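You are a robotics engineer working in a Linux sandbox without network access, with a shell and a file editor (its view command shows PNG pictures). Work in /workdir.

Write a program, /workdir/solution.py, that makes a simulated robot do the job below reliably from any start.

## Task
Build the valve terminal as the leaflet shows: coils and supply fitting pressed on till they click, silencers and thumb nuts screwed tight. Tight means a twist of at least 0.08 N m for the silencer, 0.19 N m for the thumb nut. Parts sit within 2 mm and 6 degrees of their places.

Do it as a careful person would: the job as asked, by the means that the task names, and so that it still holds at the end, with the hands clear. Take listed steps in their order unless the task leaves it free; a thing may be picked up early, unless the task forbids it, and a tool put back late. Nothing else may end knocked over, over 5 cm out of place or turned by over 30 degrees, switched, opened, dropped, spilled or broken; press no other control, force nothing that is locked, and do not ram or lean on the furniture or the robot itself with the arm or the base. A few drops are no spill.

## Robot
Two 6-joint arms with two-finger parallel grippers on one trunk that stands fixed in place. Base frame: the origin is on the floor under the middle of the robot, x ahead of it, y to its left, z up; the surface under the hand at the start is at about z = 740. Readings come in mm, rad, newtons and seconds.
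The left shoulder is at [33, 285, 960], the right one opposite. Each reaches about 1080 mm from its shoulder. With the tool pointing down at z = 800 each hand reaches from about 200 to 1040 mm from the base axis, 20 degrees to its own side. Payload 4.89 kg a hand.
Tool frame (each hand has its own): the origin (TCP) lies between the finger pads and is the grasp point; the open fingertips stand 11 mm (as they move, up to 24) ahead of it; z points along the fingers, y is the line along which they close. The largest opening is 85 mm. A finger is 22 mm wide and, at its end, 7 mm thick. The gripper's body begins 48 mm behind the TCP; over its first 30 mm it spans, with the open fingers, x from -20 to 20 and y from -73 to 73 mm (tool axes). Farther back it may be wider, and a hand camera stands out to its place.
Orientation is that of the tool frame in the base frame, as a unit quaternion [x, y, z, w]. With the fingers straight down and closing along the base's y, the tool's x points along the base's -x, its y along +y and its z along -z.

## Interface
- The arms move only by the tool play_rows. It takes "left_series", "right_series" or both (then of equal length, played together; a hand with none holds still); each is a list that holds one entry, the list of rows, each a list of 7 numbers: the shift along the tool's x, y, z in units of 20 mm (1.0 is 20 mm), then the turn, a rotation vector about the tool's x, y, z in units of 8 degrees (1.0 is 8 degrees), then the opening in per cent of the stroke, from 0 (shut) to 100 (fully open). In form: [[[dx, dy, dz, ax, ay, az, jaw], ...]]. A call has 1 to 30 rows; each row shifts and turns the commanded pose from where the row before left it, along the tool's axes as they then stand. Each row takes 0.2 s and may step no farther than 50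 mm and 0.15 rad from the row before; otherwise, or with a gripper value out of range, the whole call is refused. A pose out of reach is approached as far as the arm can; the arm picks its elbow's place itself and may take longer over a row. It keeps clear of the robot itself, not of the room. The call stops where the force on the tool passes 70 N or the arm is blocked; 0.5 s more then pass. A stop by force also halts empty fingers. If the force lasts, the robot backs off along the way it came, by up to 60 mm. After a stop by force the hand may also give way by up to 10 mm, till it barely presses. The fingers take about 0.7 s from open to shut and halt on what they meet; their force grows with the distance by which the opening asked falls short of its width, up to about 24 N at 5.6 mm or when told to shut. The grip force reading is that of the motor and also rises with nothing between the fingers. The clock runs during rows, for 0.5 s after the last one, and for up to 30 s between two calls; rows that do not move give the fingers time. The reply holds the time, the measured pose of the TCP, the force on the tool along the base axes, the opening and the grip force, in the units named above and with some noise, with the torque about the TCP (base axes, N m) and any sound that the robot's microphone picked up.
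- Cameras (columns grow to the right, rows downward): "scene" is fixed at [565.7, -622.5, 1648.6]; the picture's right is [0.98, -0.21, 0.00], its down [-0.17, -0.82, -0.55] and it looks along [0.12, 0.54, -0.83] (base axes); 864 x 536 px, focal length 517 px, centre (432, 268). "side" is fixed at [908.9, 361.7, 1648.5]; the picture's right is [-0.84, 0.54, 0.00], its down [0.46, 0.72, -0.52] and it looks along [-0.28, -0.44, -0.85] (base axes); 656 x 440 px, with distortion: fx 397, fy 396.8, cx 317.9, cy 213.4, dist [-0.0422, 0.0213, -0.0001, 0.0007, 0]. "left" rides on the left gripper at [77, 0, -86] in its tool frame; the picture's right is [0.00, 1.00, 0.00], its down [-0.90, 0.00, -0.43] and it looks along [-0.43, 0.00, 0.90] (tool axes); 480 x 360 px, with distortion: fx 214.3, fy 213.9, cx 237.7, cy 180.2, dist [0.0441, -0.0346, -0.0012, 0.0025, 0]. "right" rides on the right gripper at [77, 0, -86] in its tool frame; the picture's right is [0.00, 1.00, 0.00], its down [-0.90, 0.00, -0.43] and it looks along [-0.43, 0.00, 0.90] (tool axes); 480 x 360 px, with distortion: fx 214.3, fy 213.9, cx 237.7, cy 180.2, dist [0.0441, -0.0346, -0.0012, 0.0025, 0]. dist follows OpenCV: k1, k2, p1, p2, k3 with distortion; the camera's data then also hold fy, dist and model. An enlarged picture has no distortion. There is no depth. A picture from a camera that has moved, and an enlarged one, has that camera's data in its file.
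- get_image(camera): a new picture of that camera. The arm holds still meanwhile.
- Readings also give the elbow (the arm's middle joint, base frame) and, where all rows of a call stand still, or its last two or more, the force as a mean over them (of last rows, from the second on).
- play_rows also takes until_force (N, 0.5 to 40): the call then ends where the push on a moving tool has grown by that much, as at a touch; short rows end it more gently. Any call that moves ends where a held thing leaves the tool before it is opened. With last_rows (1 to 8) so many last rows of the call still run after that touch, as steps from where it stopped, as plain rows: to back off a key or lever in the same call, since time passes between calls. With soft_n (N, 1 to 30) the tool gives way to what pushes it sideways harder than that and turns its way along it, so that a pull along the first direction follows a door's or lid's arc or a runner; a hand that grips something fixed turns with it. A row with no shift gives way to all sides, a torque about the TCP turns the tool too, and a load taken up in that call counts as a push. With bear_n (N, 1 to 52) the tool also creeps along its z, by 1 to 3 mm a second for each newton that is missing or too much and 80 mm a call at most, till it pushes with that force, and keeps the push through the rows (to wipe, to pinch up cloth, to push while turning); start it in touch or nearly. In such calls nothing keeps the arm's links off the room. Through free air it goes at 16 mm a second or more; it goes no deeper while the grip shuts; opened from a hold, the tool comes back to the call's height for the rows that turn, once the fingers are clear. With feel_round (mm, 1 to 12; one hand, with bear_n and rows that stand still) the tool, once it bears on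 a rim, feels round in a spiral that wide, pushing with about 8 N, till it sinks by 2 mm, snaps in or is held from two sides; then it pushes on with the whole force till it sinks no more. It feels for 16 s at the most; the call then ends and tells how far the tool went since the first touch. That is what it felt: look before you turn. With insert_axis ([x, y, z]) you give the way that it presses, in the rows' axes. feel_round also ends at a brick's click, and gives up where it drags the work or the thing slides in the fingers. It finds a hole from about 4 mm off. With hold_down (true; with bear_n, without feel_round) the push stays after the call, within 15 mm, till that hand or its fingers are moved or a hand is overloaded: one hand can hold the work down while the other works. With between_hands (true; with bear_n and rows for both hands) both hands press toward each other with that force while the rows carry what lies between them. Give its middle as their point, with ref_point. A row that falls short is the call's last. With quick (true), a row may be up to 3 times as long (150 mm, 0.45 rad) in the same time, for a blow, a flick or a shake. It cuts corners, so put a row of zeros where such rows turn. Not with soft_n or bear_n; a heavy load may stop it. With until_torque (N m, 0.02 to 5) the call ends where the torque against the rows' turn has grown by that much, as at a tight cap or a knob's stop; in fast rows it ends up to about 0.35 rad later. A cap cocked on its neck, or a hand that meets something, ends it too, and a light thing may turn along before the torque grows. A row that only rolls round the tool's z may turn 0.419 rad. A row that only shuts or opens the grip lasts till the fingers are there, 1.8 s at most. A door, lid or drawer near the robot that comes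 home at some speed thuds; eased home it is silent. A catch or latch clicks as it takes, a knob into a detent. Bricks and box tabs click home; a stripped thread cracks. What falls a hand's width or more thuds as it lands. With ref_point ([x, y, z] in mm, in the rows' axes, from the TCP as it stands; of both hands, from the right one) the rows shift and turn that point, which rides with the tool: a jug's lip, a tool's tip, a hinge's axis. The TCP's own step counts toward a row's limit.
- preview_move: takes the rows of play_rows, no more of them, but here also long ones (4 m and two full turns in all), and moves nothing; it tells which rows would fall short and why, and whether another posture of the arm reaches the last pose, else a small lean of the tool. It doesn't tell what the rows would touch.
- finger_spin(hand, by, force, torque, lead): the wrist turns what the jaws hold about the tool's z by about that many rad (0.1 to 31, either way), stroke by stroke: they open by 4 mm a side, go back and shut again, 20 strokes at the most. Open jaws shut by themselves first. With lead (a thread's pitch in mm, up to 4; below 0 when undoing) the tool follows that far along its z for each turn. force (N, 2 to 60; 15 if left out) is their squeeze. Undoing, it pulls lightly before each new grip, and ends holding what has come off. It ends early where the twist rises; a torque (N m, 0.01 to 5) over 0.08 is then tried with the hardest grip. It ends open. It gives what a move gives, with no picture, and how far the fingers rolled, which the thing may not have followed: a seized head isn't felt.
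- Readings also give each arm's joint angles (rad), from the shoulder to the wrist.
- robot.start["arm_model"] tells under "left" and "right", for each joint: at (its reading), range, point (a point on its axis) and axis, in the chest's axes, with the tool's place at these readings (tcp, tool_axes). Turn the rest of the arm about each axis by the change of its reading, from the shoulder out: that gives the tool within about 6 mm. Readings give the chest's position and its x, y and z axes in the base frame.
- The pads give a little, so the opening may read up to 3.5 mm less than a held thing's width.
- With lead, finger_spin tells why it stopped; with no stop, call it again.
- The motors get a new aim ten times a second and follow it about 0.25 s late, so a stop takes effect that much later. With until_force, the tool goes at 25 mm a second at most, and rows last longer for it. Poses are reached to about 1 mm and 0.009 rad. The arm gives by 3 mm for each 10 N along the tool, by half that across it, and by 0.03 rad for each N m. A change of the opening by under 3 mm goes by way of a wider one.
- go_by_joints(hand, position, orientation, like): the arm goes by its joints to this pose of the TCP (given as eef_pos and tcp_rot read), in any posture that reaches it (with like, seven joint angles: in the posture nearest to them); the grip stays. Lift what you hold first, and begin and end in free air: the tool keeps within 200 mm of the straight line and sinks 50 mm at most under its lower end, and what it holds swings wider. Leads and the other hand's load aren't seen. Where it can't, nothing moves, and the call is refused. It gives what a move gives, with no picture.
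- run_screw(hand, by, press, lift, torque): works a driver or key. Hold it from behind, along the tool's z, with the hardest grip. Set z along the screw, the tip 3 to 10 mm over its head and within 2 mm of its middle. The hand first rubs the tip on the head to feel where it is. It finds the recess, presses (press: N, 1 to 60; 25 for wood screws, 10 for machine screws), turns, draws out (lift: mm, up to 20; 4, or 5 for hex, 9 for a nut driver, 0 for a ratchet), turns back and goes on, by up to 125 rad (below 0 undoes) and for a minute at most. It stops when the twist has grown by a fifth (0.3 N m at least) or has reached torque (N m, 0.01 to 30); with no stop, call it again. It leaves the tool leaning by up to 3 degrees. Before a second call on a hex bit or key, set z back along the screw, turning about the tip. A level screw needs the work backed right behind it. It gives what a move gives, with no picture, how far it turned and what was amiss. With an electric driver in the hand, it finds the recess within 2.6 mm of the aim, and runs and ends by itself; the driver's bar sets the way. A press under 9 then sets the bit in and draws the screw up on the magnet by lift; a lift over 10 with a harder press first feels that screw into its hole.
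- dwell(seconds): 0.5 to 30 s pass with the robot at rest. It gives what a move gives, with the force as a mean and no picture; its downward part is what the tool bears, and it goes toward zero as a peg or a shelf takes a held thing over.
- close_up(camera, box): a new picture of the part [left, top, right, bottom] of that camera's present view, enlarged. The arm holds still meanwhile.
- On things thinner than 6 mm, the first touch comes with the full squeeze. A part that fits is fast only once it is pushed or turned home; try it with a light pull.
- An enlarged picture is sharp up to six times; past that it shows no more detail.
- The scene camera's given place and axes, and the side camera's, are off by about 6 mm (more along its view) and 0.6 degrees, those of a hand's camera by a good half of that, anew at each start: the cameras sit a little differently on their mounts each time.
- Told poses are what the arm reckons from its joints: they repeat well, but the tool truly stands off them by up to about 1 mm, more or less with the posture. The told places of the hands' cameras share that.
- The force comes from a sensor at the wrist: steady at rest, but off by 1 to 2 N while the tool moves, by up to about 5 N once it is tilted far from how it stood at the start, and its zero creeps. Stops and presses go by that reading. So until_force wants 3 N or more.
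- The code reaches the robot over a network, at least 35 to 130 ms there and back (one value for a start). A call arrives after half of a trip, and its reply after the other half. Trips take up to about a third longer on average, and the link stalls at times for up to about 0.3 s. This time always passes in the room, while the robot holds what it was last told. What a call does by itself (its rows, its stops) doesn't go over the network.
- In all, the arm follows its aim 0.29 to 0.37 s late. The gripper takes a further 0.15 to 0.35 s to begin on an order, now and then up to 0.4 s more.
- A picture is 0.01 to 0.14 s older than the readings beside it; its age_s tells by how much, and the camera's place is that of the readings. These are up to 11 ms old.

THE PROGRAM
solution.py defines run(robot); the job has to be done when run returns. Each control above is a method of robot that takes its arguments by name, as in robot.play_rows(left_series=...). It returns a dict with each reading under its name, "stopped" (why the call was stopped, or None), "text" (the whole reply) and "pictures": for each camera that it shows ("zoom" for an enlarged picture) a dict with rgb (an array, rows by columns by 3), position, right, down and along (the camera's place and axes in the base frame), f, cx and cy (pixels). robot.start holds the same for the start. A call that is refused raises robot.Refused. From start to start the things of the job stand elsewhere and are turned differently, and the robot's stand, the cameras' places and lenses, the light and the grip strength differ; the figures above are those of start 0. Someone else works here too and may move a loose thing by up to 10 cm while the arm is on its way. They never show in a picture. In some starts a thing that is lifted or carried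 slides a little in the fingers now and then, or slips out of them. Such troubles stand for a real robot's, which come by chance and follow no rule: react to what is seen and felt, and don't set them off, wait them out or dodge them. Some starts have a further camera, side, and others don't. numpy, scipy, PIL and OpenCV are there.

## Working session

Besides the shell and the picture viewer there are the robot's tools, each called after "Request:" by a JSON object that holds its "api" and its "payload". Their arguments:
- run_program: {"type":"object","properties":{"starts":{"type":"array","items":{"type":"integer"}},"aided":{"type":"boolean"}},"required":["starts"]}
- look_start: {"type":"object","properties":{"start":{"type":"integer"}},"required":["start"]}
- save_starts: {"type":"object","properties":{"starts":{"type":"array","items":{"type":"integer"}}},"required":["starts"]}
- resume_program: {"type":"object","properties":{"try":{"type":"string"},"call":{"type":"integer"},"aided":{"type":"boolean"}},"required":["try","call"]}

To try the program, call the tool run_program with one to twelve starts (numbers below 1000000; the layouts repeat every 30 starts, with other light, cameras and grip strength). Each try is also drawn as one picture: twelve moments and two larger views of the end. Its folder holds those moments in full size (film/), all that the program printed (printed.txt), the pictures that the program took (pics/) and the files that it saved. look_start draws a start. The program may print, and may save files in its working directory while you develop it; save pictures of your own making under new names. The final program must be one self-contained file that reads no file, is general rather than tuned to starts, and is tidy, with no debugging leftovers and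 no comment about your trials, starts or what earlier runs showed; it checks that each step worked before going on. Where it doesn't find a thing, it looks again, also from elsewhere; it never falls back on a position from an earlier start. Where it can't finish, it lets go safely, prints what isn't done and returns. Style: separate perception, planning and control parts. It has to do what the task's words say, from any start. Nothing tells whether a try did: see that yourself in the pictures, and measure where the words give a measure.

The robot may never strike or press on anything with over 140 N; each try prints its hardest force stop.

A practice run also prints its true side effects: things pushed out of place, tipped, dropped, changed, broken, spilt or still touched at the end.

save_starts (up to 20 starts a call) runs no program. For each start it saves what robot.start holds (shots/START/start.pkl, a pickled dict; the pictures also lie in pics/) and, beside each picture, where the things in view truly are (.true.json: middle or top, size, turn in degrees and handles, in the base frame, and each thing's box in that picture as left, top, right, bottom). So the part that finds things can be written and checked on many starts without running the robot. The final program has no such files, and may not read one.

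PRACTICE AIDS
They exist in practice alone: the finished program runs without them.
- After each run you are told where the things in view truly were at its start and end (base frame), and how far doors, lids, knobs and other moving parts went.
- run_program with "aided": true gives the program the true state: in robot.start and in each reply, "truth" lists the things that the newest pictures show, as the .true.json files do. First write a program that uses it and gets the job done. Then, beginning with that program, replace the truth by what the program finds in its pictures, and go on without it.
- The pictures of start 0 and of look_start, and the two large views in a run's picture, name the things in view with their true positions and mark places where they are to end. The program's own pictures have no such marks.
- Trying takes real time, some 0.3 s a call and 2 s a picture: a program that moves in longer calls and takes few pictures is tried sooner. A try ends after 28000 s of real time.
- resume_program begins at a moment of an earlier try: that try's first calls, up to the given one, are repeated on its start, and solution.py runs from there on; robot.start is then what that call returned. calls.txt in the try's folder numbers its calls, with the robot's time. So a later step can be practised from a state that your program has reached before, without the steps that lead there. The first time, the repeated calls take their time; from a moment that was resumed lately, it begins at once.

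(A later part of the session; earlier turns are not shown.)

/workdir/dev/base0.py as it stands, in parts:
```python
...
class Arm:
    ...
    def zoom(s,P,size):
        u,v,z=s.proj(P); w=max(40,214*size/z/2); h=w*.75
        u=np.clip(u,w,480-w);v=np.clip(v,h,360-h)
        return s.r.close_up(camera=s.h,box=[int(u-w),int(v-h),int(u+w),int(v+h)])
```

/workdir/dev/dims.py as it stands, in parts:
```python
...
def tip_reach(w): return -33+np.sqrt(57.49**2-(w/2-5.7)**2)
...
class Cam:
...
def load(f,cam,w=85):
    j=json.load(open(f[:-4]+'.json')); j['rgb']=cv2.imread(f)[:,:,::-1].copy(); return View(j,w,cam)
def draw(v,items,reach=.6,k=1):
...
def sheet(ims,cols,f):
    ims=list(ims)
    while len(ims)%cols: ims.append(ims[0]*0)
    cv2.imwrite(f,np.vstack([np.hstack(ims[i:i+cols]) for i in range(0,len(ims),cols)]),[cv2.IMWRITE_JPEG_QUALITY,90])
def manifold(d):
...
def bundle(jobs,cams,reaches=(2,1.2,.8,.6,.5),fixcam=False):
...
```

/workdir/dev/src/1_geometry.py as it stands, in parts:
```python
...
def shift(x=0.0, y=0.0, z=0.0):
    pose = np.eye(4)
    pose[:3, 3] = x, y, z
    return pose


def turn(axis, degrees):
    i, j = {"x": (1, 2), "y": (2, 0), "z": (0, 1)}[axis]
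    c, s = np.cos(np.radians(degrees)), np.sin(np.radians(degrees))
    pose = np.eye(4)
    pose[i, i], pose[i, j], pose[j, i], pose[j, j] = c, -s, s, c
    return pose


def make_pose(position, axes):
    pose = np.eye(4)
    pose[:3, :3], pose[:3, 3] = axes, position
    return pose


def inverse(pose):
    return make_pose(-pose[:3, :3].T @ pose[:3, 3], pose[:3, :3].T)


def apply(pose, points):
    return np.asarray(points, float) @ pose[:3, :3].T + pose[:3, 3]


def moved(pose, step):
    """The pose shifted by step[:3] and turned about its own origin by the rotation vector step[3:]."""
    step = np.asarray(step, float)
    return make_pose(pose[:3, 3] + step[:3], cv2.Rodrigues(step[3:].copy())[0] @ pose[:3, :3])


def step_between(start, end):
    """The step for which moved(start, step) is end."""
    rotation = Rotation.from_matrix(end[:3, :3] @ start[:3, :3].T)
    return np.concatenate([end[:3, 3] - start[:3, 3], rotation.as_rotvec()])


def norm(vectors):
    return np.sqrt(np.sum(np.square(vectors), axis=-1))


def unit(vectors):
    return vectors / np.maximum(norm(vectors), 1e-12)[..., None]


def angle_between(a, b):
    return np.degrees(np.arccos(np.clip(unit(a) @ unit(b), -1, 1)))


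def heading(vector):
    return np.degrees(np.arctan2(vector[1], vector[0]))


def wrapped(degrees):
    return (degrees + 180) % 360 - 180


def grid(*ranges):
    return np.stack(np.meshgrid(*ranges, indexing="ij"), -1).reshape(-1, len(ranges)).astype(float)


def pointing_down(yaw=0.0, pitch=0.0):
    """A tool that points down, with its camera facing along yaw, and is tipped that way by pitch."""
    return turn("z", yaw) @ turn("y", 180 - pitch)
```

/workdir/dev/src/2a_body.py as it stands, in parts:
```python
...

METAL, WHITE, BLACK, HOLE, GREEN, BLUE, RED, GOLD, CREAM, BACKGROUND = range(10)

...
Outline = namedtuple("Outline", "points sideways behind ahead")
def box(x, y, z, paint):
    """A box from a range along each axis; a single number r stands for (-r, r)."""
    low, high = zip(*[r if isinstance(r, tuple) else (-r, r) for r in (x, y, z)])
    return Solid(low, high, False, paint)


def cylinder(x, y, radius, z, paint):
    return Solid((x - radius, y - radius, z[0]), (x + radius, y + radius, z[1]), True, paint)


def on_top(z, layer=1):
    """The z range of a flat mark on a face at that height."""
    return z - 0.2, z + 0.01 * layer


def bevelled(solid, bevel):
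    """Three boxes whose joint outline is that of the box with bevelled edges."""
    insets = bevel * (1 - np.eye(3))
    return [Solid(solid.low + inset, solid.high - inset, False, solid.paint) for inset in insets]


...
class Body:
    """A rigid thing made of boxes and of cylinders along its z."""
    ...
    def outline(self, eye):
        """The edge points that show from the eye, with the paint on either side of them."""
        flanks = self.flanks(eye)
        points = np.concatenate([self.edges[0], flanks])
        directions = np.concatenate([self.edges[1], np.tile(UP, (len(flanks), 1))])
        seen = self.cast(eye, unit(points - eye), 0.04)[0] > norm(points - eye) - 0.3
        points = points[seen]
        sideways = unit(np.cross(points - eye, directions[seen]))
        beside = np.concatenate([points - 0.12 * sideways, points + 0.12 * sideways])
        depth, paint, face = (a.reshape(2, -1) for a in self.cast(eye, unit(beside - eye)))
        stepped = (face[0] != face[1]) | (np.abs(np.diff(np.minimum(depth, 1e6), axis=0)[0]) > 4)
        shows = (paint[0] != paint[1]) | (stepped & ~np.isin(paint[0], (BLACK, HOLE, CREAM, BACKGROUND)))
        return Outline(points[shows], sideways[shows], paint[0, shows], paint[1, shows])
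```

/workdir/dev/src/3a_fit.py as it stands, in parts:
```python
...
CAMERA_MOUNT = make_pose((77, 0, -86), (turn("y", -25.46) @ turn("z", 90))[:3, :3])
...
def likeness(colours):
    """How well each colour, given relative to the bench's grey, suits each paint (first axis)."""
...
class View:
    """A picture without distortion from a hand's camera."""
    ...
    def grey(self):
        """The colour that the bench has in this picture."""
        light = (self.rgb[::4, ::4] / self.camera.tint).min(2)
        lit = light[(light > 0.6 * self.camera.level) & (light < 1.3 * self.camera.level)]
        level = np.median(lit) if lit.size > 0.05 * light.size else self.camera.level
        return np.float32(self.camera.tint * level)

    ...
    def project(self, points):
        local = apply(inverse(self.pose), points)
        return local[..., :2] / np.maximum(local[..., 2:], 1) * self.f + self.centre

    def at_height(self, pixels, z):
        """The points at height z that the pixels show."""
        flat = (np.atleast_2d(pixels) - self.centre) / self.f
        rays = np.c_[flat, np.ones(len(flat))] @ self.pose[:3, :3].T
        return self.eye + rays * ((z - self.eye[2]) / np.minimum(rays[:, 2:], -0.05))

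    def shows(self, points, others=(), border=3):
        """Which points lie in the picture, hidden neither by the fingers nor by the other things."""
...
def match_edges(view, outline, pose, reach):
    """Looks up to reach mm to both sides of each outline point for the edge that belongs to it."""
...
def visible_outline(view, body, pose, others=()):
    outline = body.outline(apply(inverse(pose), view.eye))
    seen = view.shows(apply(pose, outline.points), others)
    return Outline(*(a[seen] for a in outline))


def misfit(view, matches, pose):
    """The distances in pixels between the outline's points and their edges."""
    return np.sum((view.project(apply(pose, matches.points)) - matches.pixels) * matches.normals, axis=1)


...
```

View /workdir/v/a.jpg

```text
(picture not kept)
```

```bash
cd /workdir; cat > dev/dims2.py <<'E'
exec(open('dev/dims.py').read().split("if __name__")[0])
def coil(d):
    s=bevelled(box((d['x0'],d['x1']),d['y'],(0,d['h']),BLACK),1.0)+bevelled(box((d['x1']-1,d['x2']),d['py'],(d['pz0'],d['pz1']),METAL),.4)
    s+=[cylinder(0,0,d['r'],on_top(d['zr']),METAL),cylinder(0,0,d['rh'],on_top(d['zr'],2),BLACK)]
    return Body(s,1.5)
def silencer(d):
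    return Body([cylinder(0,0,d['rt'],(0,d['z0']),BLACK),cylinder(0,0,d['rx'],(d['z0'],d['z1']),BLACK),cylinder(0,0,d['r'],(d['z1'],d['h']-2),CREAM),cylinder(0,0,d['r']-.6,(d['h']-2,d['h']-.6),CREAM),cylinder(0,0,d['r']-2,(d['h']-.6,d['h']),CREAM)],1.5)
def nut(d):
    return Body([cylinder(0,0,6,(0,d['z0']),METAL),cylinder(0,0,d['r'],(d['z0'],d['h1']),METAL),cylinder(0,0,d['rh'],on_top(d['h']),HOLE)],1.5)
def fitting(d):
    return Body([cylinder(0,0,d['rt'],(d['zt'],d['z0']),METAL),cylinder(0,0,d['r'],(d['z0'],d['z1']),METAL),cylinder(0,0,d['rn'],(d['z1'],d['z2']),BLUE),cylinder(0,0,d['rb'],(d['z2'],d['h']),BLUE),cylinder(0,0,d['rh'],on_top(d['h']),HOLE)],1.5)
def valve(d):
    return Body([box((d['x0'],d['x1']),d['y'],(0,d['h']),GOLD),box((d['x1'],d['x2']),d['y'],(0,d['h2']),GOLD),*bevelled(box((d['xc'],d['x0']+1),d['yc'],(d['zc0'],d['zc1']),BLACK),.7),
      cylinder(d['sx'],0,d['sr'],(d['h2'],d['sz']-1.5),METAL),cylinder(d['sx'],0,d['sr2'],(d['sz']-1.5,d['sz']),METAL),cylinder(d['dx'],0,d['dr'],on_top(d['hd']),WHITE),box((d['l0'],d['l1']),d['ly'],on_top(d['hl']),WHITE)],2)
def plate(d):
    s=[box(d['x'],d['y'],(0,d['h']),GREEN)]
    for j in (-1,0,1): s.append(cylinder(j*d['dd'],0,d['r'],on_top(d['hr']),BLACK))
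    for j in (-1,1): s.append(cylinder(j*d['pin'],0,d['rh'],on_top(d['h']),HOLE))
    return Body(s,1.5)
def bar(d): return Body([box(d['x'],112,(0,d['h']),METAL),cylinder(0,d['hy'],d['rh'],on_top(d['h']),HOLE)],2)
F=sorted(glob.glob('runs/004_start0/pics/*zoom.png')); c=Cam(); c.tint=np.array([.98,1.03,.99]); l=Cam(); l.tint=np.array([.99,1.01,1])
c.mount=moved(CAMERA_MOUNT,np.array([-0.06,-0.39,-1.6,-0.15,0.35,-0.33])/[1,1,1,57.3,57.3,57.3])
V=[load(f,c if i<33 else l) for i,f in enumerate(F)]
js=[dict(make=coil,d=dict(x0=-10,x1=14,y=10,h=27.9,zr=28.3,x2=22,py=7,pz0=8,pz1=22,r=7,rh=4.2),pose=shift(712.3,-315.2,740)@turn('z',187),views=V[21:24],free=[1,1,0,0,0,1]),
dict(make=silencer,d=dict(rt=4.8,z0=8,rx=8,z1=14,r=8,h=43),pose=shift(680,-469,740),views=V[24:27],free=[1,1,0,0,0,0]),
dict(make=nut,d=dict(z0=4,r=12.4,h1=13.6,h=14.1,rh=3.3),pose=shift(691,-390,740),views=V[27:30],free=[1,1,0,0,0,0]),
dict(make=fitting,d=dict(rt=4.8,zt=1,z0=8,r=7.5,z1=21,z2=23,rn=6.5,rb=7.5,h=26,rh=3.2),pose=shift(520.5,-48.5,740),views=V[30:33],free=[1,1,0,0,0,0])]
bundle(js,[c],fixcam=True)
j2=[dict(make=valve,d=dict(x0=-29,x1=29,y=10,h=29.8,hd=30.2,hl=30.2,x2=63,h2=14,xc=-34,yc=9.5,zc0=2,zc1=28,sx=40,sr=4,sr2=2.8,sz=41,dx=18,dr=3,l0=-26,l1=-15,ly=8),pose=shift(744,151,740)@turn('z',64)@shift(-14),views=V[33:37],free=[1,1,0,0,0,1],fix=('x0',)),
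dict(make=plate,d=dict(x=29,y=10,h=4.9,hr=5.2,dd=10,r=4.5,pin=21,rh=2.3),pose=shift(706,272,740)@turn('z',-9),views=V[37:41],free=[1,1,0,0,0,1]),
dict(make=plate,d=dict(x=29,y=10,h=4.9,hr=5.2,dd=10,r=4.5,pin=21,rh=2.3),pose=shift(590,195,751)@turn('z',4),views=V[41:45],free=[1,1,1,0,0,1]),
dict(make=bar,d=dict(x=8,h=6,hy=100,rh=3.7),pose=shift(576,-86,751)@turn('z',3),views=V[45:49],free=[1,1,1,0,0,1])]
j3=[{**j,'fix':list(j['d'])} for j in j2]
bundle(j3,[l],(6,4,3,2,1))
for a,b in zip(j2,j3): a['pose']=b['pose']
bundle(j2,[l])
ims=[draw(v,[(J['make'](J['d']),J['pose'])]) for J in js+j2 for v in J['views']]
# fingers
F=sorted(glob.glob('runs/005_start0/pics/*zoom.png'))[8:]
for f,w in zip(F,(85.1,70.4,58.2,40.3,28.5,19.8,14.1)):
    v=load(f,c,w); v.shows=lambda P,o=(),v=v:((v.project(P)>3)&(v.project(P)<v.size-4)).all(1)&(apply(inverse(v.tool),P)[:,2]>tip_reach(v.opening)-12)
    def pads(d,w=w):
        s=[]
        for g in (1,-1):
            y=tuple(sorted((g*(w/2+d['y0']),g*(w/2+d['y1']))));t=tip_reach(w)+d['t']
            for a in (0,22,45,68,90): s.append(box(d['x']-5*(1-np.cos(np.radians(a))),y,(t-37,t-5*(1-np.sin(np.radians(a)))),BLACK))
        return Body(s,1)
    J=dict(make=pads,d=dict(y0=0,y1=7.5,t=0,x=11),pose=v.tool,views=[v],free=[0,1,0,0,0,0]); print(w,v.tool[:3,3])
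    import io,contextlib
    with contextlib.redirect_stdout(io.StringIO()) as o: bundle([J],[c],fixcam=True)
    print(o.getvalue().split('\n')[-2])
    if w in (85.1,19.8): ims.append(draw(v,[(pads(J['d']),J['pose'])]))
sheet([ims[i] for i in (0,2,4,6,7,11,12,13,15,18,24,25,28,29)],5,'v/a.jpg')
E
python3 dev/dims2.py
```

```text
rms 0.5335192533610418
cam [-0.06 -0.39 -1.6  -0.15  0.35 -0.33]
coil [ 711.65 -314.88  740.      0.     -0.   -173.65] {'x0': -9.93, 'x1': 13.67, 'y': 9.84, 'h': 27.96, 'zr': 28.6, 'x2': 21.81, 'py': 7.03, 'pz0': 7.08, 'pz1': 22.76, 'r': 7.04, 'rh': 4.18}
silencer [ 680.11 -468.47  740.      0.     -0.      0.  ] {'rt': 4.55, 'z0': 7.79, 'rx': 8.5, 'z1': 13.01, 'r': 8.01, 'h': 42.87}
nut [ 690.9  -389.51  740.     -0.     -0.      0.  ] {'z0': 3.77, 'r': 12.0, 'h1': 14.12, 'h': 14.17, 'rh': 3.3}
fitting [520.47 -48.68 740.     0.     0.    -0.  ] {'rt': 4.27, 'zt': 0.51, 'z0': 6.97, 'r': 6.94, 'z1': 21.15, 'z2': 23.11, 'rn': 6.92, 'rb': 7.15, 'h': 26.11, 'rh': 2.86}
rms 0.7584688250141718
cam [ 0.71 -4.26 -6.32 -0.11 -0.18  0.03]
valve [737.54 136.99 740.     0.    -0.    64.63] {'x0': -29.0, 'x1': 29.0, 'y': 10.0, 'h': 29.8, 'hd': 30.2, 'hl': 30.2, 'x2': 63.0, 'h2': 14.0, 'xc': -34.0, 'yc': 9.5, 'zc0': 2.0, 'zc1': 28.0, 'sx': 40.0, 'sr': 4.0, 'sr2': 2.8, 'sz': 41.0, 'dx': 18.0, 'dr': 3.0, 'l0': -26.0, 'l1': -15.0, 'ly': 8.0}
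plate [706.11 271.13 740.     0.     0.    -8.84] {'x': 29.0, 'y': 10.0, 'h': 4.9, 'hr': 5.2, 'dd': 10.0, 'r': 4.5, 'pin': 21.0, 'rh': 2.3}
plate [590.22 194.27 751.17   0.     0.     4.42] {'x': 29.0, 'y': 10.0, 'h': 4.9, 'hr': 5.2, 'dd': 10.0, 'r': 4.5, 'pin': 21.0, 'rh': 2.3}
bar [576.01 -86.3  751.17  -0.     0.     2.53] {'x': 8.0, 'h': 6.0, 'hy': 100.0, 'rh': 3.7}
rms 0.45755938592616435
cam [ 0.48 -3.75 -7.07  0.08 -0.06 -0.09]
valve [737.32 136.55 740.     0.    -0.    64.58] {'x0': -29.0, 'x1': 29.53, 'y': 9.86, 'h': 30.14, 'hd': 30.57, 'hl': 30.49, 'x2': 65.35, 'h2': 13.84, 'xc': -33.96, 'yc': 9.43, 'zc0': -0.2, 'zc1': 28.53, 'sx': 41.94, 'sr': 3.94, 'sr2': 2.7, 'sz': 41.41, 'dx': 19.28, 'dr': 3.04, 'l0': -25.64, 'l1': -14.44, 'ly': 8.08}
plate [705.98 271.01 740.     0.     0.    -8.63] {'x': 29.24, 'y': 10.18, 'h': 4.96, 'hr': 5.05, 'dd': 10.08, 'r': 4.59, 'pin': 21.16, 'rh': 2.3}
plate [590.17 194.18 751.28   0.     0.     4.52] {'x': 29.2, 'y': 10.14, 'h': 4.95, 'hr': 5.0, 'dd': 10.06, 'r': 4.55, 'pin': 21.12, 'rh': 2.28}
bar [576.49 -86.08 751.38  -0.     0.     2.86] {'x': 7.8, 'h': 5.8, 'hy': 99.92, 'rh': 3.86}
85.1 [ 829.99 -419.4   830.18]
pads [ 829.99 -419.55  830.18    0.15  179.95    0.13] {'y0': 0.23, 'y1': 6.76, 't': 0.14, 'x': 11.01}
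70.4 [ 829.99 -419.39  830.18]
pads [ 829.99 -419.55  830.18    0.14  179.95    0.14] {'y0': 0.04, 'y1': 6.62, 't': 0.3, 'x': 10.97}
58.2 [ 829.99 -419.39  830.18]
pads [ 829.99 -419.53  830.18    0.14  179.95    0.14] {'y0': 0.09, 'y1': 6.66, 't': 0.16, 'x': 11.04}
40.3 [ 829.99 -419.39  830.18]
pads [ 829.99 -419.55  830.18    0.14  179.95    0.14] {'y0': 0.02, 'y1': 6.59, 't': 0.19, 'x': 11.01}
28.5 [ 829.99 -419.39  830.18]
pads [ 829.99 -419.55  830.18    0.14  179.95    0.14] {'y0': -0.1, 'y1': 6.49, 't': 0.19, 'x': 11.02}
19.8 [ 829.99 -419.39  830.18]
pads [ 829.99 -419.56  830.18    0.14  179.95    0.14] {'y0': 0.23, 'y1': 6.82, 't': 0.17, 'x': 11.01}
14.1 [ 829.99 -419.39  830.18]
pads [ 829.99 -419.55  830.18    0.14  179.95    0.14] {'y0': 0.05, 'y1': 6.67, 't': 0.31, 'x': 10.95}
```

View /workdir/v/a.jpg

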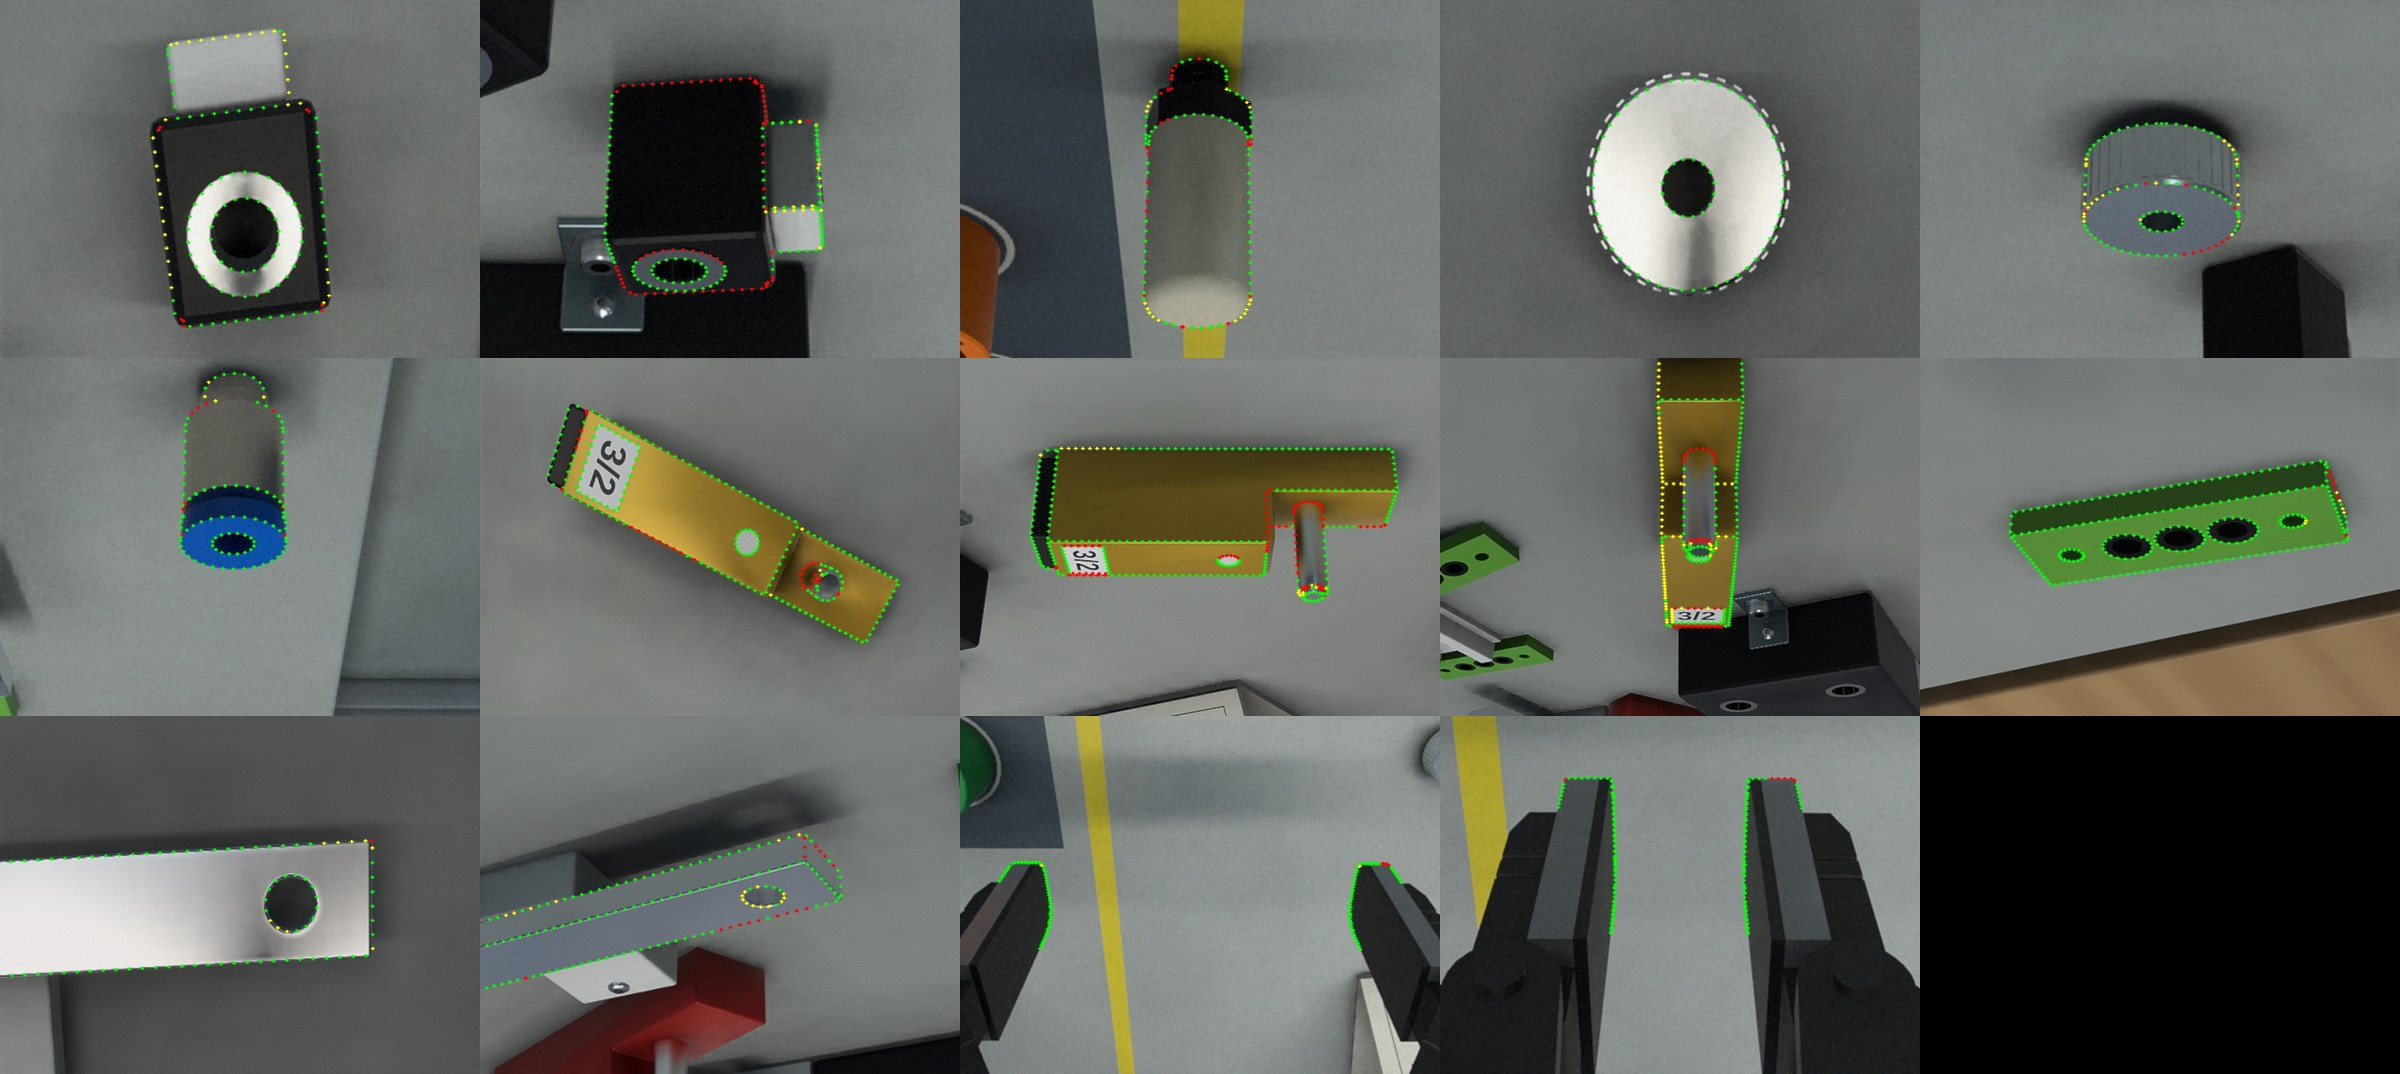

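```bash
cd /workdir; cat > dev/src/2b_models.py <<'E'
# The manifold's frame: the origin lies on its bright face, amid the four stations; x points to the rear,
# y toward station 1. Each part's frame: the origin lies in its underside, on its bore or between its holes.

BENCH_Z = 740.0
MANIFOLD_HEIGHT = 24.0
STATIONS = (57, 19, -19, -57)
SUPPLY_PORT = (-16, 137)
EXHAUST_PORTS = ((28, 137), (28, -137))
STUDS = ((-2, 100), (-2, -100))
BLOCK_TOP, POST_TOP, STUD_TOP, PIN_TOP = 6.0, 34.8, 53.2, 10.0
STEM_X, STEM_FOOT, STEM_TOP = 41.5, 14.0, 41.0


def ring(x, y, outer, inner, z):
    return [cylinder(x, y, outer, on_top(z), METAL), cylinder(x, y, inner, on_top(z, 2), BLACK)]


def pin(x, y, radius, z, paint):
    shoulder = z[1] - 0.45 * radius
    return [cylinder(x, y, radius, (z[0], shoulder), paint), cylinder(x, y, 0.67 * radius, (shoulder, z[1]), paint)]


def manifold_body():
    solids = [box((-33.9, 45.6), 82, (-24, 0), METAL), *ring(*SUPPLY_PORT, 7.55, 5, 6.2)]
    for ends, port, stud in zip(((82, 157), (-157, -82)), EXHAUST_PORTS, STUDS):
        solids += [*bevelled(box((-34, 45.8), ends, (-24, 5.8), BLACK), 1), *ring(*port, 7.55, 5, 6.2),
                   cylinder(*stud, 7, (5.8, POST_TOP), VAGUE), *pin(*stud, 2.95, (POST_TOP, STUD_TOP), METAL)]
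    for y in STATIONS:
        solids += [cylinder(x, y, 2.6, on_top(0), BLACK) for x in (-10, 0, 10)]
        solids += [cylinder(x, y, 1.9, (0, 9.5), HOLE) for x in (-21, 21)]
        solids.append(box((-44, -33.9), (y - 13, y + 13), (-19, -6), VAGUE))
    return Body(solids, 3)


def valve_body(paint):
    return Body([box(29, 9.85, (0, 30), paint), box((29, 64.9), 9.85, (0, 13.85), paint),
                 *bevelled(box((-34, -28), 9.4, (0, 28.5), BLACK), 0.7),
                 *pin(STEM_X, 0, 3.92, (13.85, STEM_TOP), METAL),
                 cylinder(19, 0, 3, on_top(30.35), WHITE), box((-25.5, -14.5), 8, on_top(30.3), WHITE)])


MANIFOLD = manifold_body()
PLATE = Body([box(29, 10, (0, 4.95), GREEN), *(cylinder(x, 0, 4.55, on_top(5), HOLE) for x in (-10, 0, 10)),
              *(cylinder(x, 0, 2.28, on_top(4.95), HOLE) for x in (-21, 21))], 1.5)
COIL = Body([*bevelled(box((-10, 13.8), 9.9, (0, 28), BLACK), 1), *bevelled(box((13, 21.8), 7, (7, 22.8), METAL), 0.4),
             *ring(0, 0, 7.04, 4.2, 28.5)], 1.5)
BAR = Body([box(7.9, 111.9, (0, 5.95), METAL), *(cylinder(0, y, 3.8, on_top(5.95), HOLE) for y in (-100, 100))], 4)
NUT = Body([cylinder(0, 0, 6, (0, 4), METAL), cylinder(0, 0, 12.1, (4, 14), METAL),
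            cylinder(0, 0, 3.3, on_top(14.1), HOLE)], 1.5)
SILENCER = Body([cylinder(0, 0, 4.6, (0, 7.8), BLACK), cylinder(0, 0, 8.2, (7.8, 13), BLACK),
                 cylinder(0, 0, 8, (13, 41), CREAM), cylinder(0, 0, 7.4, (41, 42.3), CREAM),
                 cylinder(0, 0, 6, (42.3, 42.9), CREAM)], 1.5)
FITTING = Body([cylinder(0, 0, 4.4, (0, 7), METAL), cylinder(0, 0, 6.95, (7, 21.1), METAL),
                cylinder(0, 0, 7.1, (21.1, 26), BLUE), cylinder(0, 0, 2.9, on_top(26), HOLE)], 1.5)


def tip_reach(opening):
    """How far the fingertips stand ahead of the TCP; they swing on links 57.5 mm long."""
    return np.sqrt(57.5 ** 2 - (opening / 2 - 5.7) ** 2) - 32.8


def both_sides(x, y, z):
    return [box(x, y, z, BLACK), box(x, (-y[1], -y[0]), z, BLACK)]


@lru_cache(maxsize=64)
def pads(opening):
    """The two pads with their rounded corners."""
    half, tip = opening / 2, tip_reach(opening)
    return Body([solid for a in np.radians([0, 22, 45, 68, 90]) for solid in
                 both_sides(6 + 5 * np.cos(a), (half, half + 6.6), (tip - 37.5, tip - 5 + 5 * np.sin(a)))], 1)


@lru_cache(maxsize=256)
def fingers(opening):
    """Pads, fingers, links and palm in the tool's frame."""
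    half, tip = opening / 2, tip_reach(opening)
    return Body([*both_sides(11, (half, half + 7.5), (tip - 37.5, tip)),
                 *both_sides(8, (half + 7, half + 15), (tip - 42, tip - 6)),
                 *both_sides(18, (half, half + 23), (tip - 58, tip - 38)),
                 *both_sides(15, (half + 22, half + 35), (tip - 58, tip - 43)),
                 *both_sides(20, (half * 0.6, half * 0.7 + 44), (tip - 75, tip - 58)),
                 box(20, 72, (-95, -48), BLACK)])


E
python3 - <<'E'
import re
p='/workdir/dev/src/2a_body.py'; s=open(p).read()
s=s.replace("METAL, WHITE, BLACK, HOLE, GREEN, BLUE, RED, GOLD, CREAM, BACKGROUND = range(10)","# A VAGUE solid hides things and takes up room, but its edges aren't looked for.\nMETAL, WHITE, BLACK, HOLE, GREEN, BLUE, RED, GOLD, CREAM, BACKGROUND, VAGUE = range(11)")
s=s.replace("CREAM, BACKGROUND)))\n","CREAM, BACKGROUND)))\n        shows &= (paint != VAGUE).all(0)\n")
open(p,'w').write(s)
E
cat > dev/src/3b_calib.py <<'E'
@dataclass
class Camera:
    """What is learnt about a hand's camera: its true mount, its colour cast and the bench's brightness in it."""
    mount: np.ndarray = field(default_factory=CAMERA_MOUNT.copy)
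    tint: np.ndarray = field(default_factory=lambda: np.ones(3))
    level: float = 140.0

    def balance(self, view, points):
        """Takes the commonest colour at these points as the bench's grey."""
        u, v = np.int32(view.project(points[view.shows(points)])).T
        colours = np.float32(cv2.blur(view.rgb, (3, 3))[v, u]) + 0.01
        light = colours.mean(1)
        self.level = float(np.percentile(light, 60))
        usual = np.abs(light - self.level) < 0.15 * self.level
        self.tint = np.median(colours[usual] / light[usual, None], axis=0)


def calibrate(camera, views, manifold, pad_view, others=()):
    """Finds the camera's mount from views of the manifold and of the pads. Returns the manifold's pose and a score."""
    poses = [fit(MANIFOLD, manifold, [view], (20, 20, 10, 0.01, 0.01, 0.05), (12, 8, 4, 2, 1), others)[0]
             for view in views]
    pad_body, scales = pads(pad_view.opening), np.tile([1, 1, 1, 0.002, 0.002, 0.002], 2)
    for pad_reach in (None, 3, 1.2, 0.8):
        found = [(view, match_edges(view, visible_outline(view, MANIFOLD, pose, others), pose, 0.8), None)
                 for view, pose in zip(views, poses)]
        if pad_reach:
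            outline = pad_body.outline(camera.mount[:3, 3])
            tips = outline.points[:, 2] > tip_reach(pad_view.opening) - 8
            matches = match_edges(pad_view, Outline(*(a[tips] for a in outline)), pad_view.tool, pad_reach)
            found.append((pad_view, matches._replace(strength=2 * matches.strength), pad_view.tool))
        mount = camera.mount

        def errors(x):
            camera.mount, pose = moved(mount, (x * scales)[:6]), moved(manifold, (x * scales)[6:])
            edges = [m.strength * misfit(view, m, pose if fixed is None else fixed) for view, m, fixed in found]
            return np.concatenate([*edges, 0.05 * x, [0.5 * (pose[2, 3] - MANIFOLD_HEIGHT - BENCH_Z)]])

        x = least_squares(errors, np.zeros(12), loss="soft_l1", f_scale=0.6, max_nfev=25).x
        camera.mount, manifold = moved(mount, (x * scales)[:6]), moved(manifold, (x * scales)[6:])
        poses = [manifold] * len(views)
    score = fit(MANIFOLD, manifold, views, reaches=(1,), others=others)[1]
    return shift(*manifold[:3, 3]) @ turn("z", heading(manifold[:3, 0])), score


def blobs(view, paint, z, areas):
    """The middles, at height z, of the patches of that paint whose area in mm2 lies in the given range."""
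    mask = np.uint8(likeness(cv2.blur(view.colours, (3, 3)))[paint] > 0.5)
    _, _, stats, middles = cv2.connectedComponentsWithStats(mask)
    points = view.at_height(middles, z)
    across, down = view.at_height(middles + (1, 0), z) - points, view.at_height(middles + (0, 1), z) - points
    area = stats[:, cv2.CC_STAT_AREA] * norm(np.cross(across, down))
    wanted = (area > areas[0]) & (area < areas[1]) & (np.arange(len(area)) > 0)
    return points[wanted][view.shows(points[wanted])]


def find_manifold(view):
    """Its pose from the two black end blocks, or None."""
    height, best = BENCH_Z + MANIFOLD_HEIGHT, (None, 0.4)
    for a, b in itertools.permutations(blobs(view, BLACK, height, (2500, 16000)), 2):
        if abs(norm(a - b) - 239) < 35:
            guess = shift(*(a + b) / 2) @ turn("z", heading(a - b) - 90) @ shift(-6)
            found = fit(MANIFOLD, guess, [view], (30, 30, 8, 0.01, 0.01, 1), (20, 12, 8, 4, 3, 2))
            best = max(best, found, key=lambda result: result[1])
    return best[0]


E
cat > dev/src/4a_reach.py <<'E'
# ======================================================================
# PLANNING
# ======================================================================

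Posture = namedtuple("Posture", "wrist forward sideways forearm_end stretch roll")


class Kinematics:
    """One arm with its elbow up: where its wrist is for a pose of the tool, and whether it reaches it."""

    def __init__(self, start, hand):
        model = start["arm_model"][hand]
        points, axes = np.array(model["point"]), np.array(model["axis"])
        self.base = np.array(start["chest position"]) + points[0]
        self.hand_length = (np.array(model["tcp"]) - points[5]) @ model["tool_axes"][2]
        self.wrist_length = abs((points[6] - points[5]) @ axes[5])
        self.offset = (points[5] - points[0]) @ axes[1]
        self.length = sum(norm(np.cross(points[b] - points[a], axes[1])) for a, b in ((1, 3), (3, 4)))
        self.roll_limit = np.degrees(model["range"][6][1])

    def posture(self, tool):
        wrist = tool[:3, 3] - self.hand_length * tool[:3, 2]
        out = wrist - self.base
        bearing = np.arctan2(out[1], out[0]) - np.arcsin(self.offset / np.hypot(out[0], out[1]))
        c, s, (x, y, z) = np.cos(bearing), np.sin(bearing), tool[:3, 2]
        sideways, forward = np.array([-s, c, 0]), unit(np.array([-z * c, -z * s, x * c + y * s]))
        end = wrist - self.wrist_length * forward - self.offset * sideways
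        roll = np.degrees(np.arctan2(forward @ tool[:3, 1], -forward @ tool[:3, 0]))
        return Posture(wrist, forward, sideways, end, norm(end - self.base), roll)

    def spare(self, tool):
        """How many mm of reach are left at that pose; below zero if it can't be reached."""
        posture = self.posture(tool)
        if abs(posture.roll) > self.roll_limit - 8 or abs(posture.sideways @ tool[:3, 2]) > 0.88:
            return -1.0
        return self.length - 3 - posture.stretch

    def pulled_in(self, tool):
        """The pose, moved level toward the shoulder as far as reach demands."""
        posture = self.posture(tool)
        out = posture.forearm_end - self.base
        excess = norm(out[:2]) - np.sqrt((self.length - 2) ** 2 - out[2] ** 2)
        return shift(*(-max(0.0, excess) * unit(out[:2]))) @ tool

    def between(self, start, end, share):
        """A pose on the straight way, with the wrist rolling through the range that it has."""
        z = unit((1 - share) * start[:3, 2] + share * end[:3, 2])
        tool = make_pose((1 - share) * start[:3, 3] + share * end[:3, 3], np.c_[z, z, z])
        forward = self.posture(tool).forward
        tool[:3, :3] = np.c_[-forward, np.cross(forward, z), z]
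        return tool @ turn("z", (1 - share) * self.posture(start).roll + share * self.posture(end).roll)

    def line(self, start, end, stride, degrees=7.0):
        """Poses from start to end, at most stride mm and so many degrees apart."""
        a, b = self.posture(start), self.posture(end)
        swing = angle_between(start[:3, 2], end[:3, 2])
        twist = b.roll - a.roll - wrapped(heading(b.sideways) - heading(a.sideways))
        count = int(max(norm(end[:3, 3] - start[:3, 3]) / stride, np.hypot(swing, twist) / degrees)) + 1
        return [self.between(start, end, (i + 1) / count) for i in range(count - 1)] + [end]


E
cat > dev/src/5_control.py <<'E'
# ======================================================================
# CONTROL
# ======================================================================

FULL_OPENING = 85.0


class Trouble(Exception):
    """A step didn't work as planned."""


class Arm:
    """One arm with its gripper and its camera."""

    def __init__(self, robot, hand):
        self.robot, self.hand, self.reply = robot, hand, robot.start
        self.kinematics, self.camera = Kinematics(robot.start, hand), Camera()
        self.lens = robot.start["pictures"][hand]
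        self.aim, self.jaw = self.tool, FULL_OPENING

    @property
    def tool(self):
        axes = Rotation.from_quat(self.reply[f"{self.hand}_tcp_rot"]).as_matrix()
        return make_pose(self.reply[f"{self.hand}_eef_pos"], axes)

    @property
    def force(self):
        return np.array(self.reply[f"{self.hand}_wrist_force"])

    @property
    def torque(self):
        return np.array(self.reply[f"{self.hand}_torque"])

    @property
    def opening(self):
        return self.reply[f"{self.hand}_gripper_width"]

    def rows(self, poses):
        """The rows that take the aim through these poses."""
        rows, at = [], self.aim
        for pose in poses:
            step = step_between(at, pose)
            count = int(max(norm(step[:3]) / 48, norm(step[3:]) / 0.145)) + 1
            for _ in range(count):
                local = step.reshape(2, 3) @ at[:3, :3] / count
                rows.append([*(local[0] / 20).tolist(), *(np.degrees(local[1]) / 8).tolist(),
                             float(100 * self.jaw / FULL_OPENING)])
                at = moved(at, step / count)
        return rows

    def play(self, poses, **options):
        """Moves the aim through the poses. Returns why the move was stopped, or None."""
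        rows = self.rows(poses)
        for first in range(0, len(rows), 30):
            self.reply = self.robot.play_rows(**{f"{self.hand}_series": [rows[first:first + 30]]}, **options)
            if self.reply["stopped"]:
                self.aim = self.tool
                return self.reply["stopped"]
        self.aim = poses[-1]
        return None

    def follow(self, poses):
        """Moves through free air and comes to rest."""
        stopped = self.play([*poses, poses[-1]])
        self.aim = self.tool
        error = step_between(self.tool, poses[-1])
        if stopped or norm(error[:3]) > 8 or norm(error[3:]) > 0.06:
            raise Trouble(f"the {self.hand} hand didn't get to its place ({stopped or 'it fell short'})")

    def go(self, pose, stride=40.0):
        self.follow([self.kinematics.pulled_in(p) for p in self.kinematics.line(self.aim, pose, stride)])

    def set_jaw(self, opening):
        opening = float(np.clip(opening, 0, FULL_OPENING))
        if opening != self.jaw:
            self.jaw = opening
            self.play([self.aim])

    def photograph(self, points, margin=0.0):
        """An enlarged picture of the points and so many mm around them."""
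        local = apply(inverse(self.tool @ self.camera.mount), points)
        depth = np.maximum(local[:, 2:], 20)
        pixels = local[:, :2] / depth * self.lens["f"] + (self.lens["cx"], self.lens["cy"])
        size, border = np.array(self.lens["rgb"].shape[1::-1]), margin * self.lens["f"] / depth
        low, high = np.clip((pixels - border).min(0), 0, size), np.clip((pixels + border).max(0), 0, size)
        half = size * max(1 / 6, *((high - low) / size)) / 2
        middle = np.clip((low + high) / 2, half, size - half)
        corners = [int(round(value)) for value in (*(middle - half), *(middle + half))]
        picture = self.robot.close_up(camera=self.hand, box=corners)["pictures"]["zoom"]
        return View(picture, self.opening, self.camera)


E
cat > dev/collect.py <<'E'
def viewpoint(arm,target,dist,yaw,slant,off):
    c=[(abs(dy)/3+abs(s-slant)+abs(o-off)*.7,yaw+dy,s,o) for dy in range(-90,91,15) for s in range(slant,60,6) for o in (off,off-8)]
    for _,y,s,o in sorted(c):
        T=pointing_down(y,s-o); ray=(T@turn('y',-o))[:3,2]
        T[:3,3]=target-ray*dist-T[:3,:3]@CAMERA_MOUNT[:3,3]
        if arm.kinematics.spare(T)>3 and T[2,3]>850: return T
def run(robot):
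    import pickle
    arms={h:Arm(robot,h) for h in ('left','right')}; out=[]
    real=robot.close_up
    def shot(arm,tag,P,m=0):
        v=arm.photograph(P,m); out.append((arm.hand,tag,dict(rgb=v.rgb,f=v.f,centre=v.centre,tool=v.tool,opening=v.opening))); return v
    def park(a): a.go(shift(450,520 if a.hand=='left' else -520,1050)@pointing_down())
    park(arms['left']); M=None
    for a,g in ((arms['right'],-1),(arms['left'],1)):
        a.go(shift(680,0,1060)@pointing_down(0,4))
        P=grid(np.arange(580,921,10),np.arange(-280,281,10),[BENCH_Z])
        v=shot(a,'top',P); a.camera.balance(v,P); m=find_manifold(v); print(m if m is None else m[:3,3],a.camera.level,a.camera.tint)
        M=m if m is not None else M
        if g<0:
            a.go(shift(M[0,3]+20,M[1,3],1060)@pointing_down(0,28))
            shot(a,'leaflet',apply(M,grid((120,380),(-400,400),(-24,100))))
            for y in (-200,0,200): shot(a,'leaflet2',apply(M,grid((150,330),(y-150,y+150),(-24,50))))
        vs=[]
        for yaw,sl,off,y in ((0,30,5,0),(-75,20,10,60),(75,20,10,-60),(150*g*-1,10,15,0)):
            a.go(viewpoint(a,apply(M,(0,y,0)),250,yaw,sl,off))
            vs.append(shot(a,'calib',apply(M,grid((-35,45),(y-100,y+100) if y else (-157,157),(0,))),8))
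        for x,y in ((-115,110),(-115,330),(125,330),(125,110)):
            a.go(viewpoint(a,apply(M,(x,y*g,-24)),340,0,14,14))
            for d in (-125,125): shot(a,'survey',apply(M,grid((x-130,x+130),(y*g+d-165,y*g+d+165),(-24,))))
            if (x,y)==(125,330): pv=shot(a,'pads',apply(a.tool,grid((-11,11),(-50,50),(0,12))),10)
        park(a)
        print(calibrate(a.camera,vs,M,pv),step_between(CAMERA_MOUNT,a.camera.mount))
    pickle.dump(out,open('views.pkl','wb'))
E
cat dev/src/{1,2a,2b,3a,3b,4a,5}_*.py dev/collect.py > solution.py
```

```text
(no output)
```

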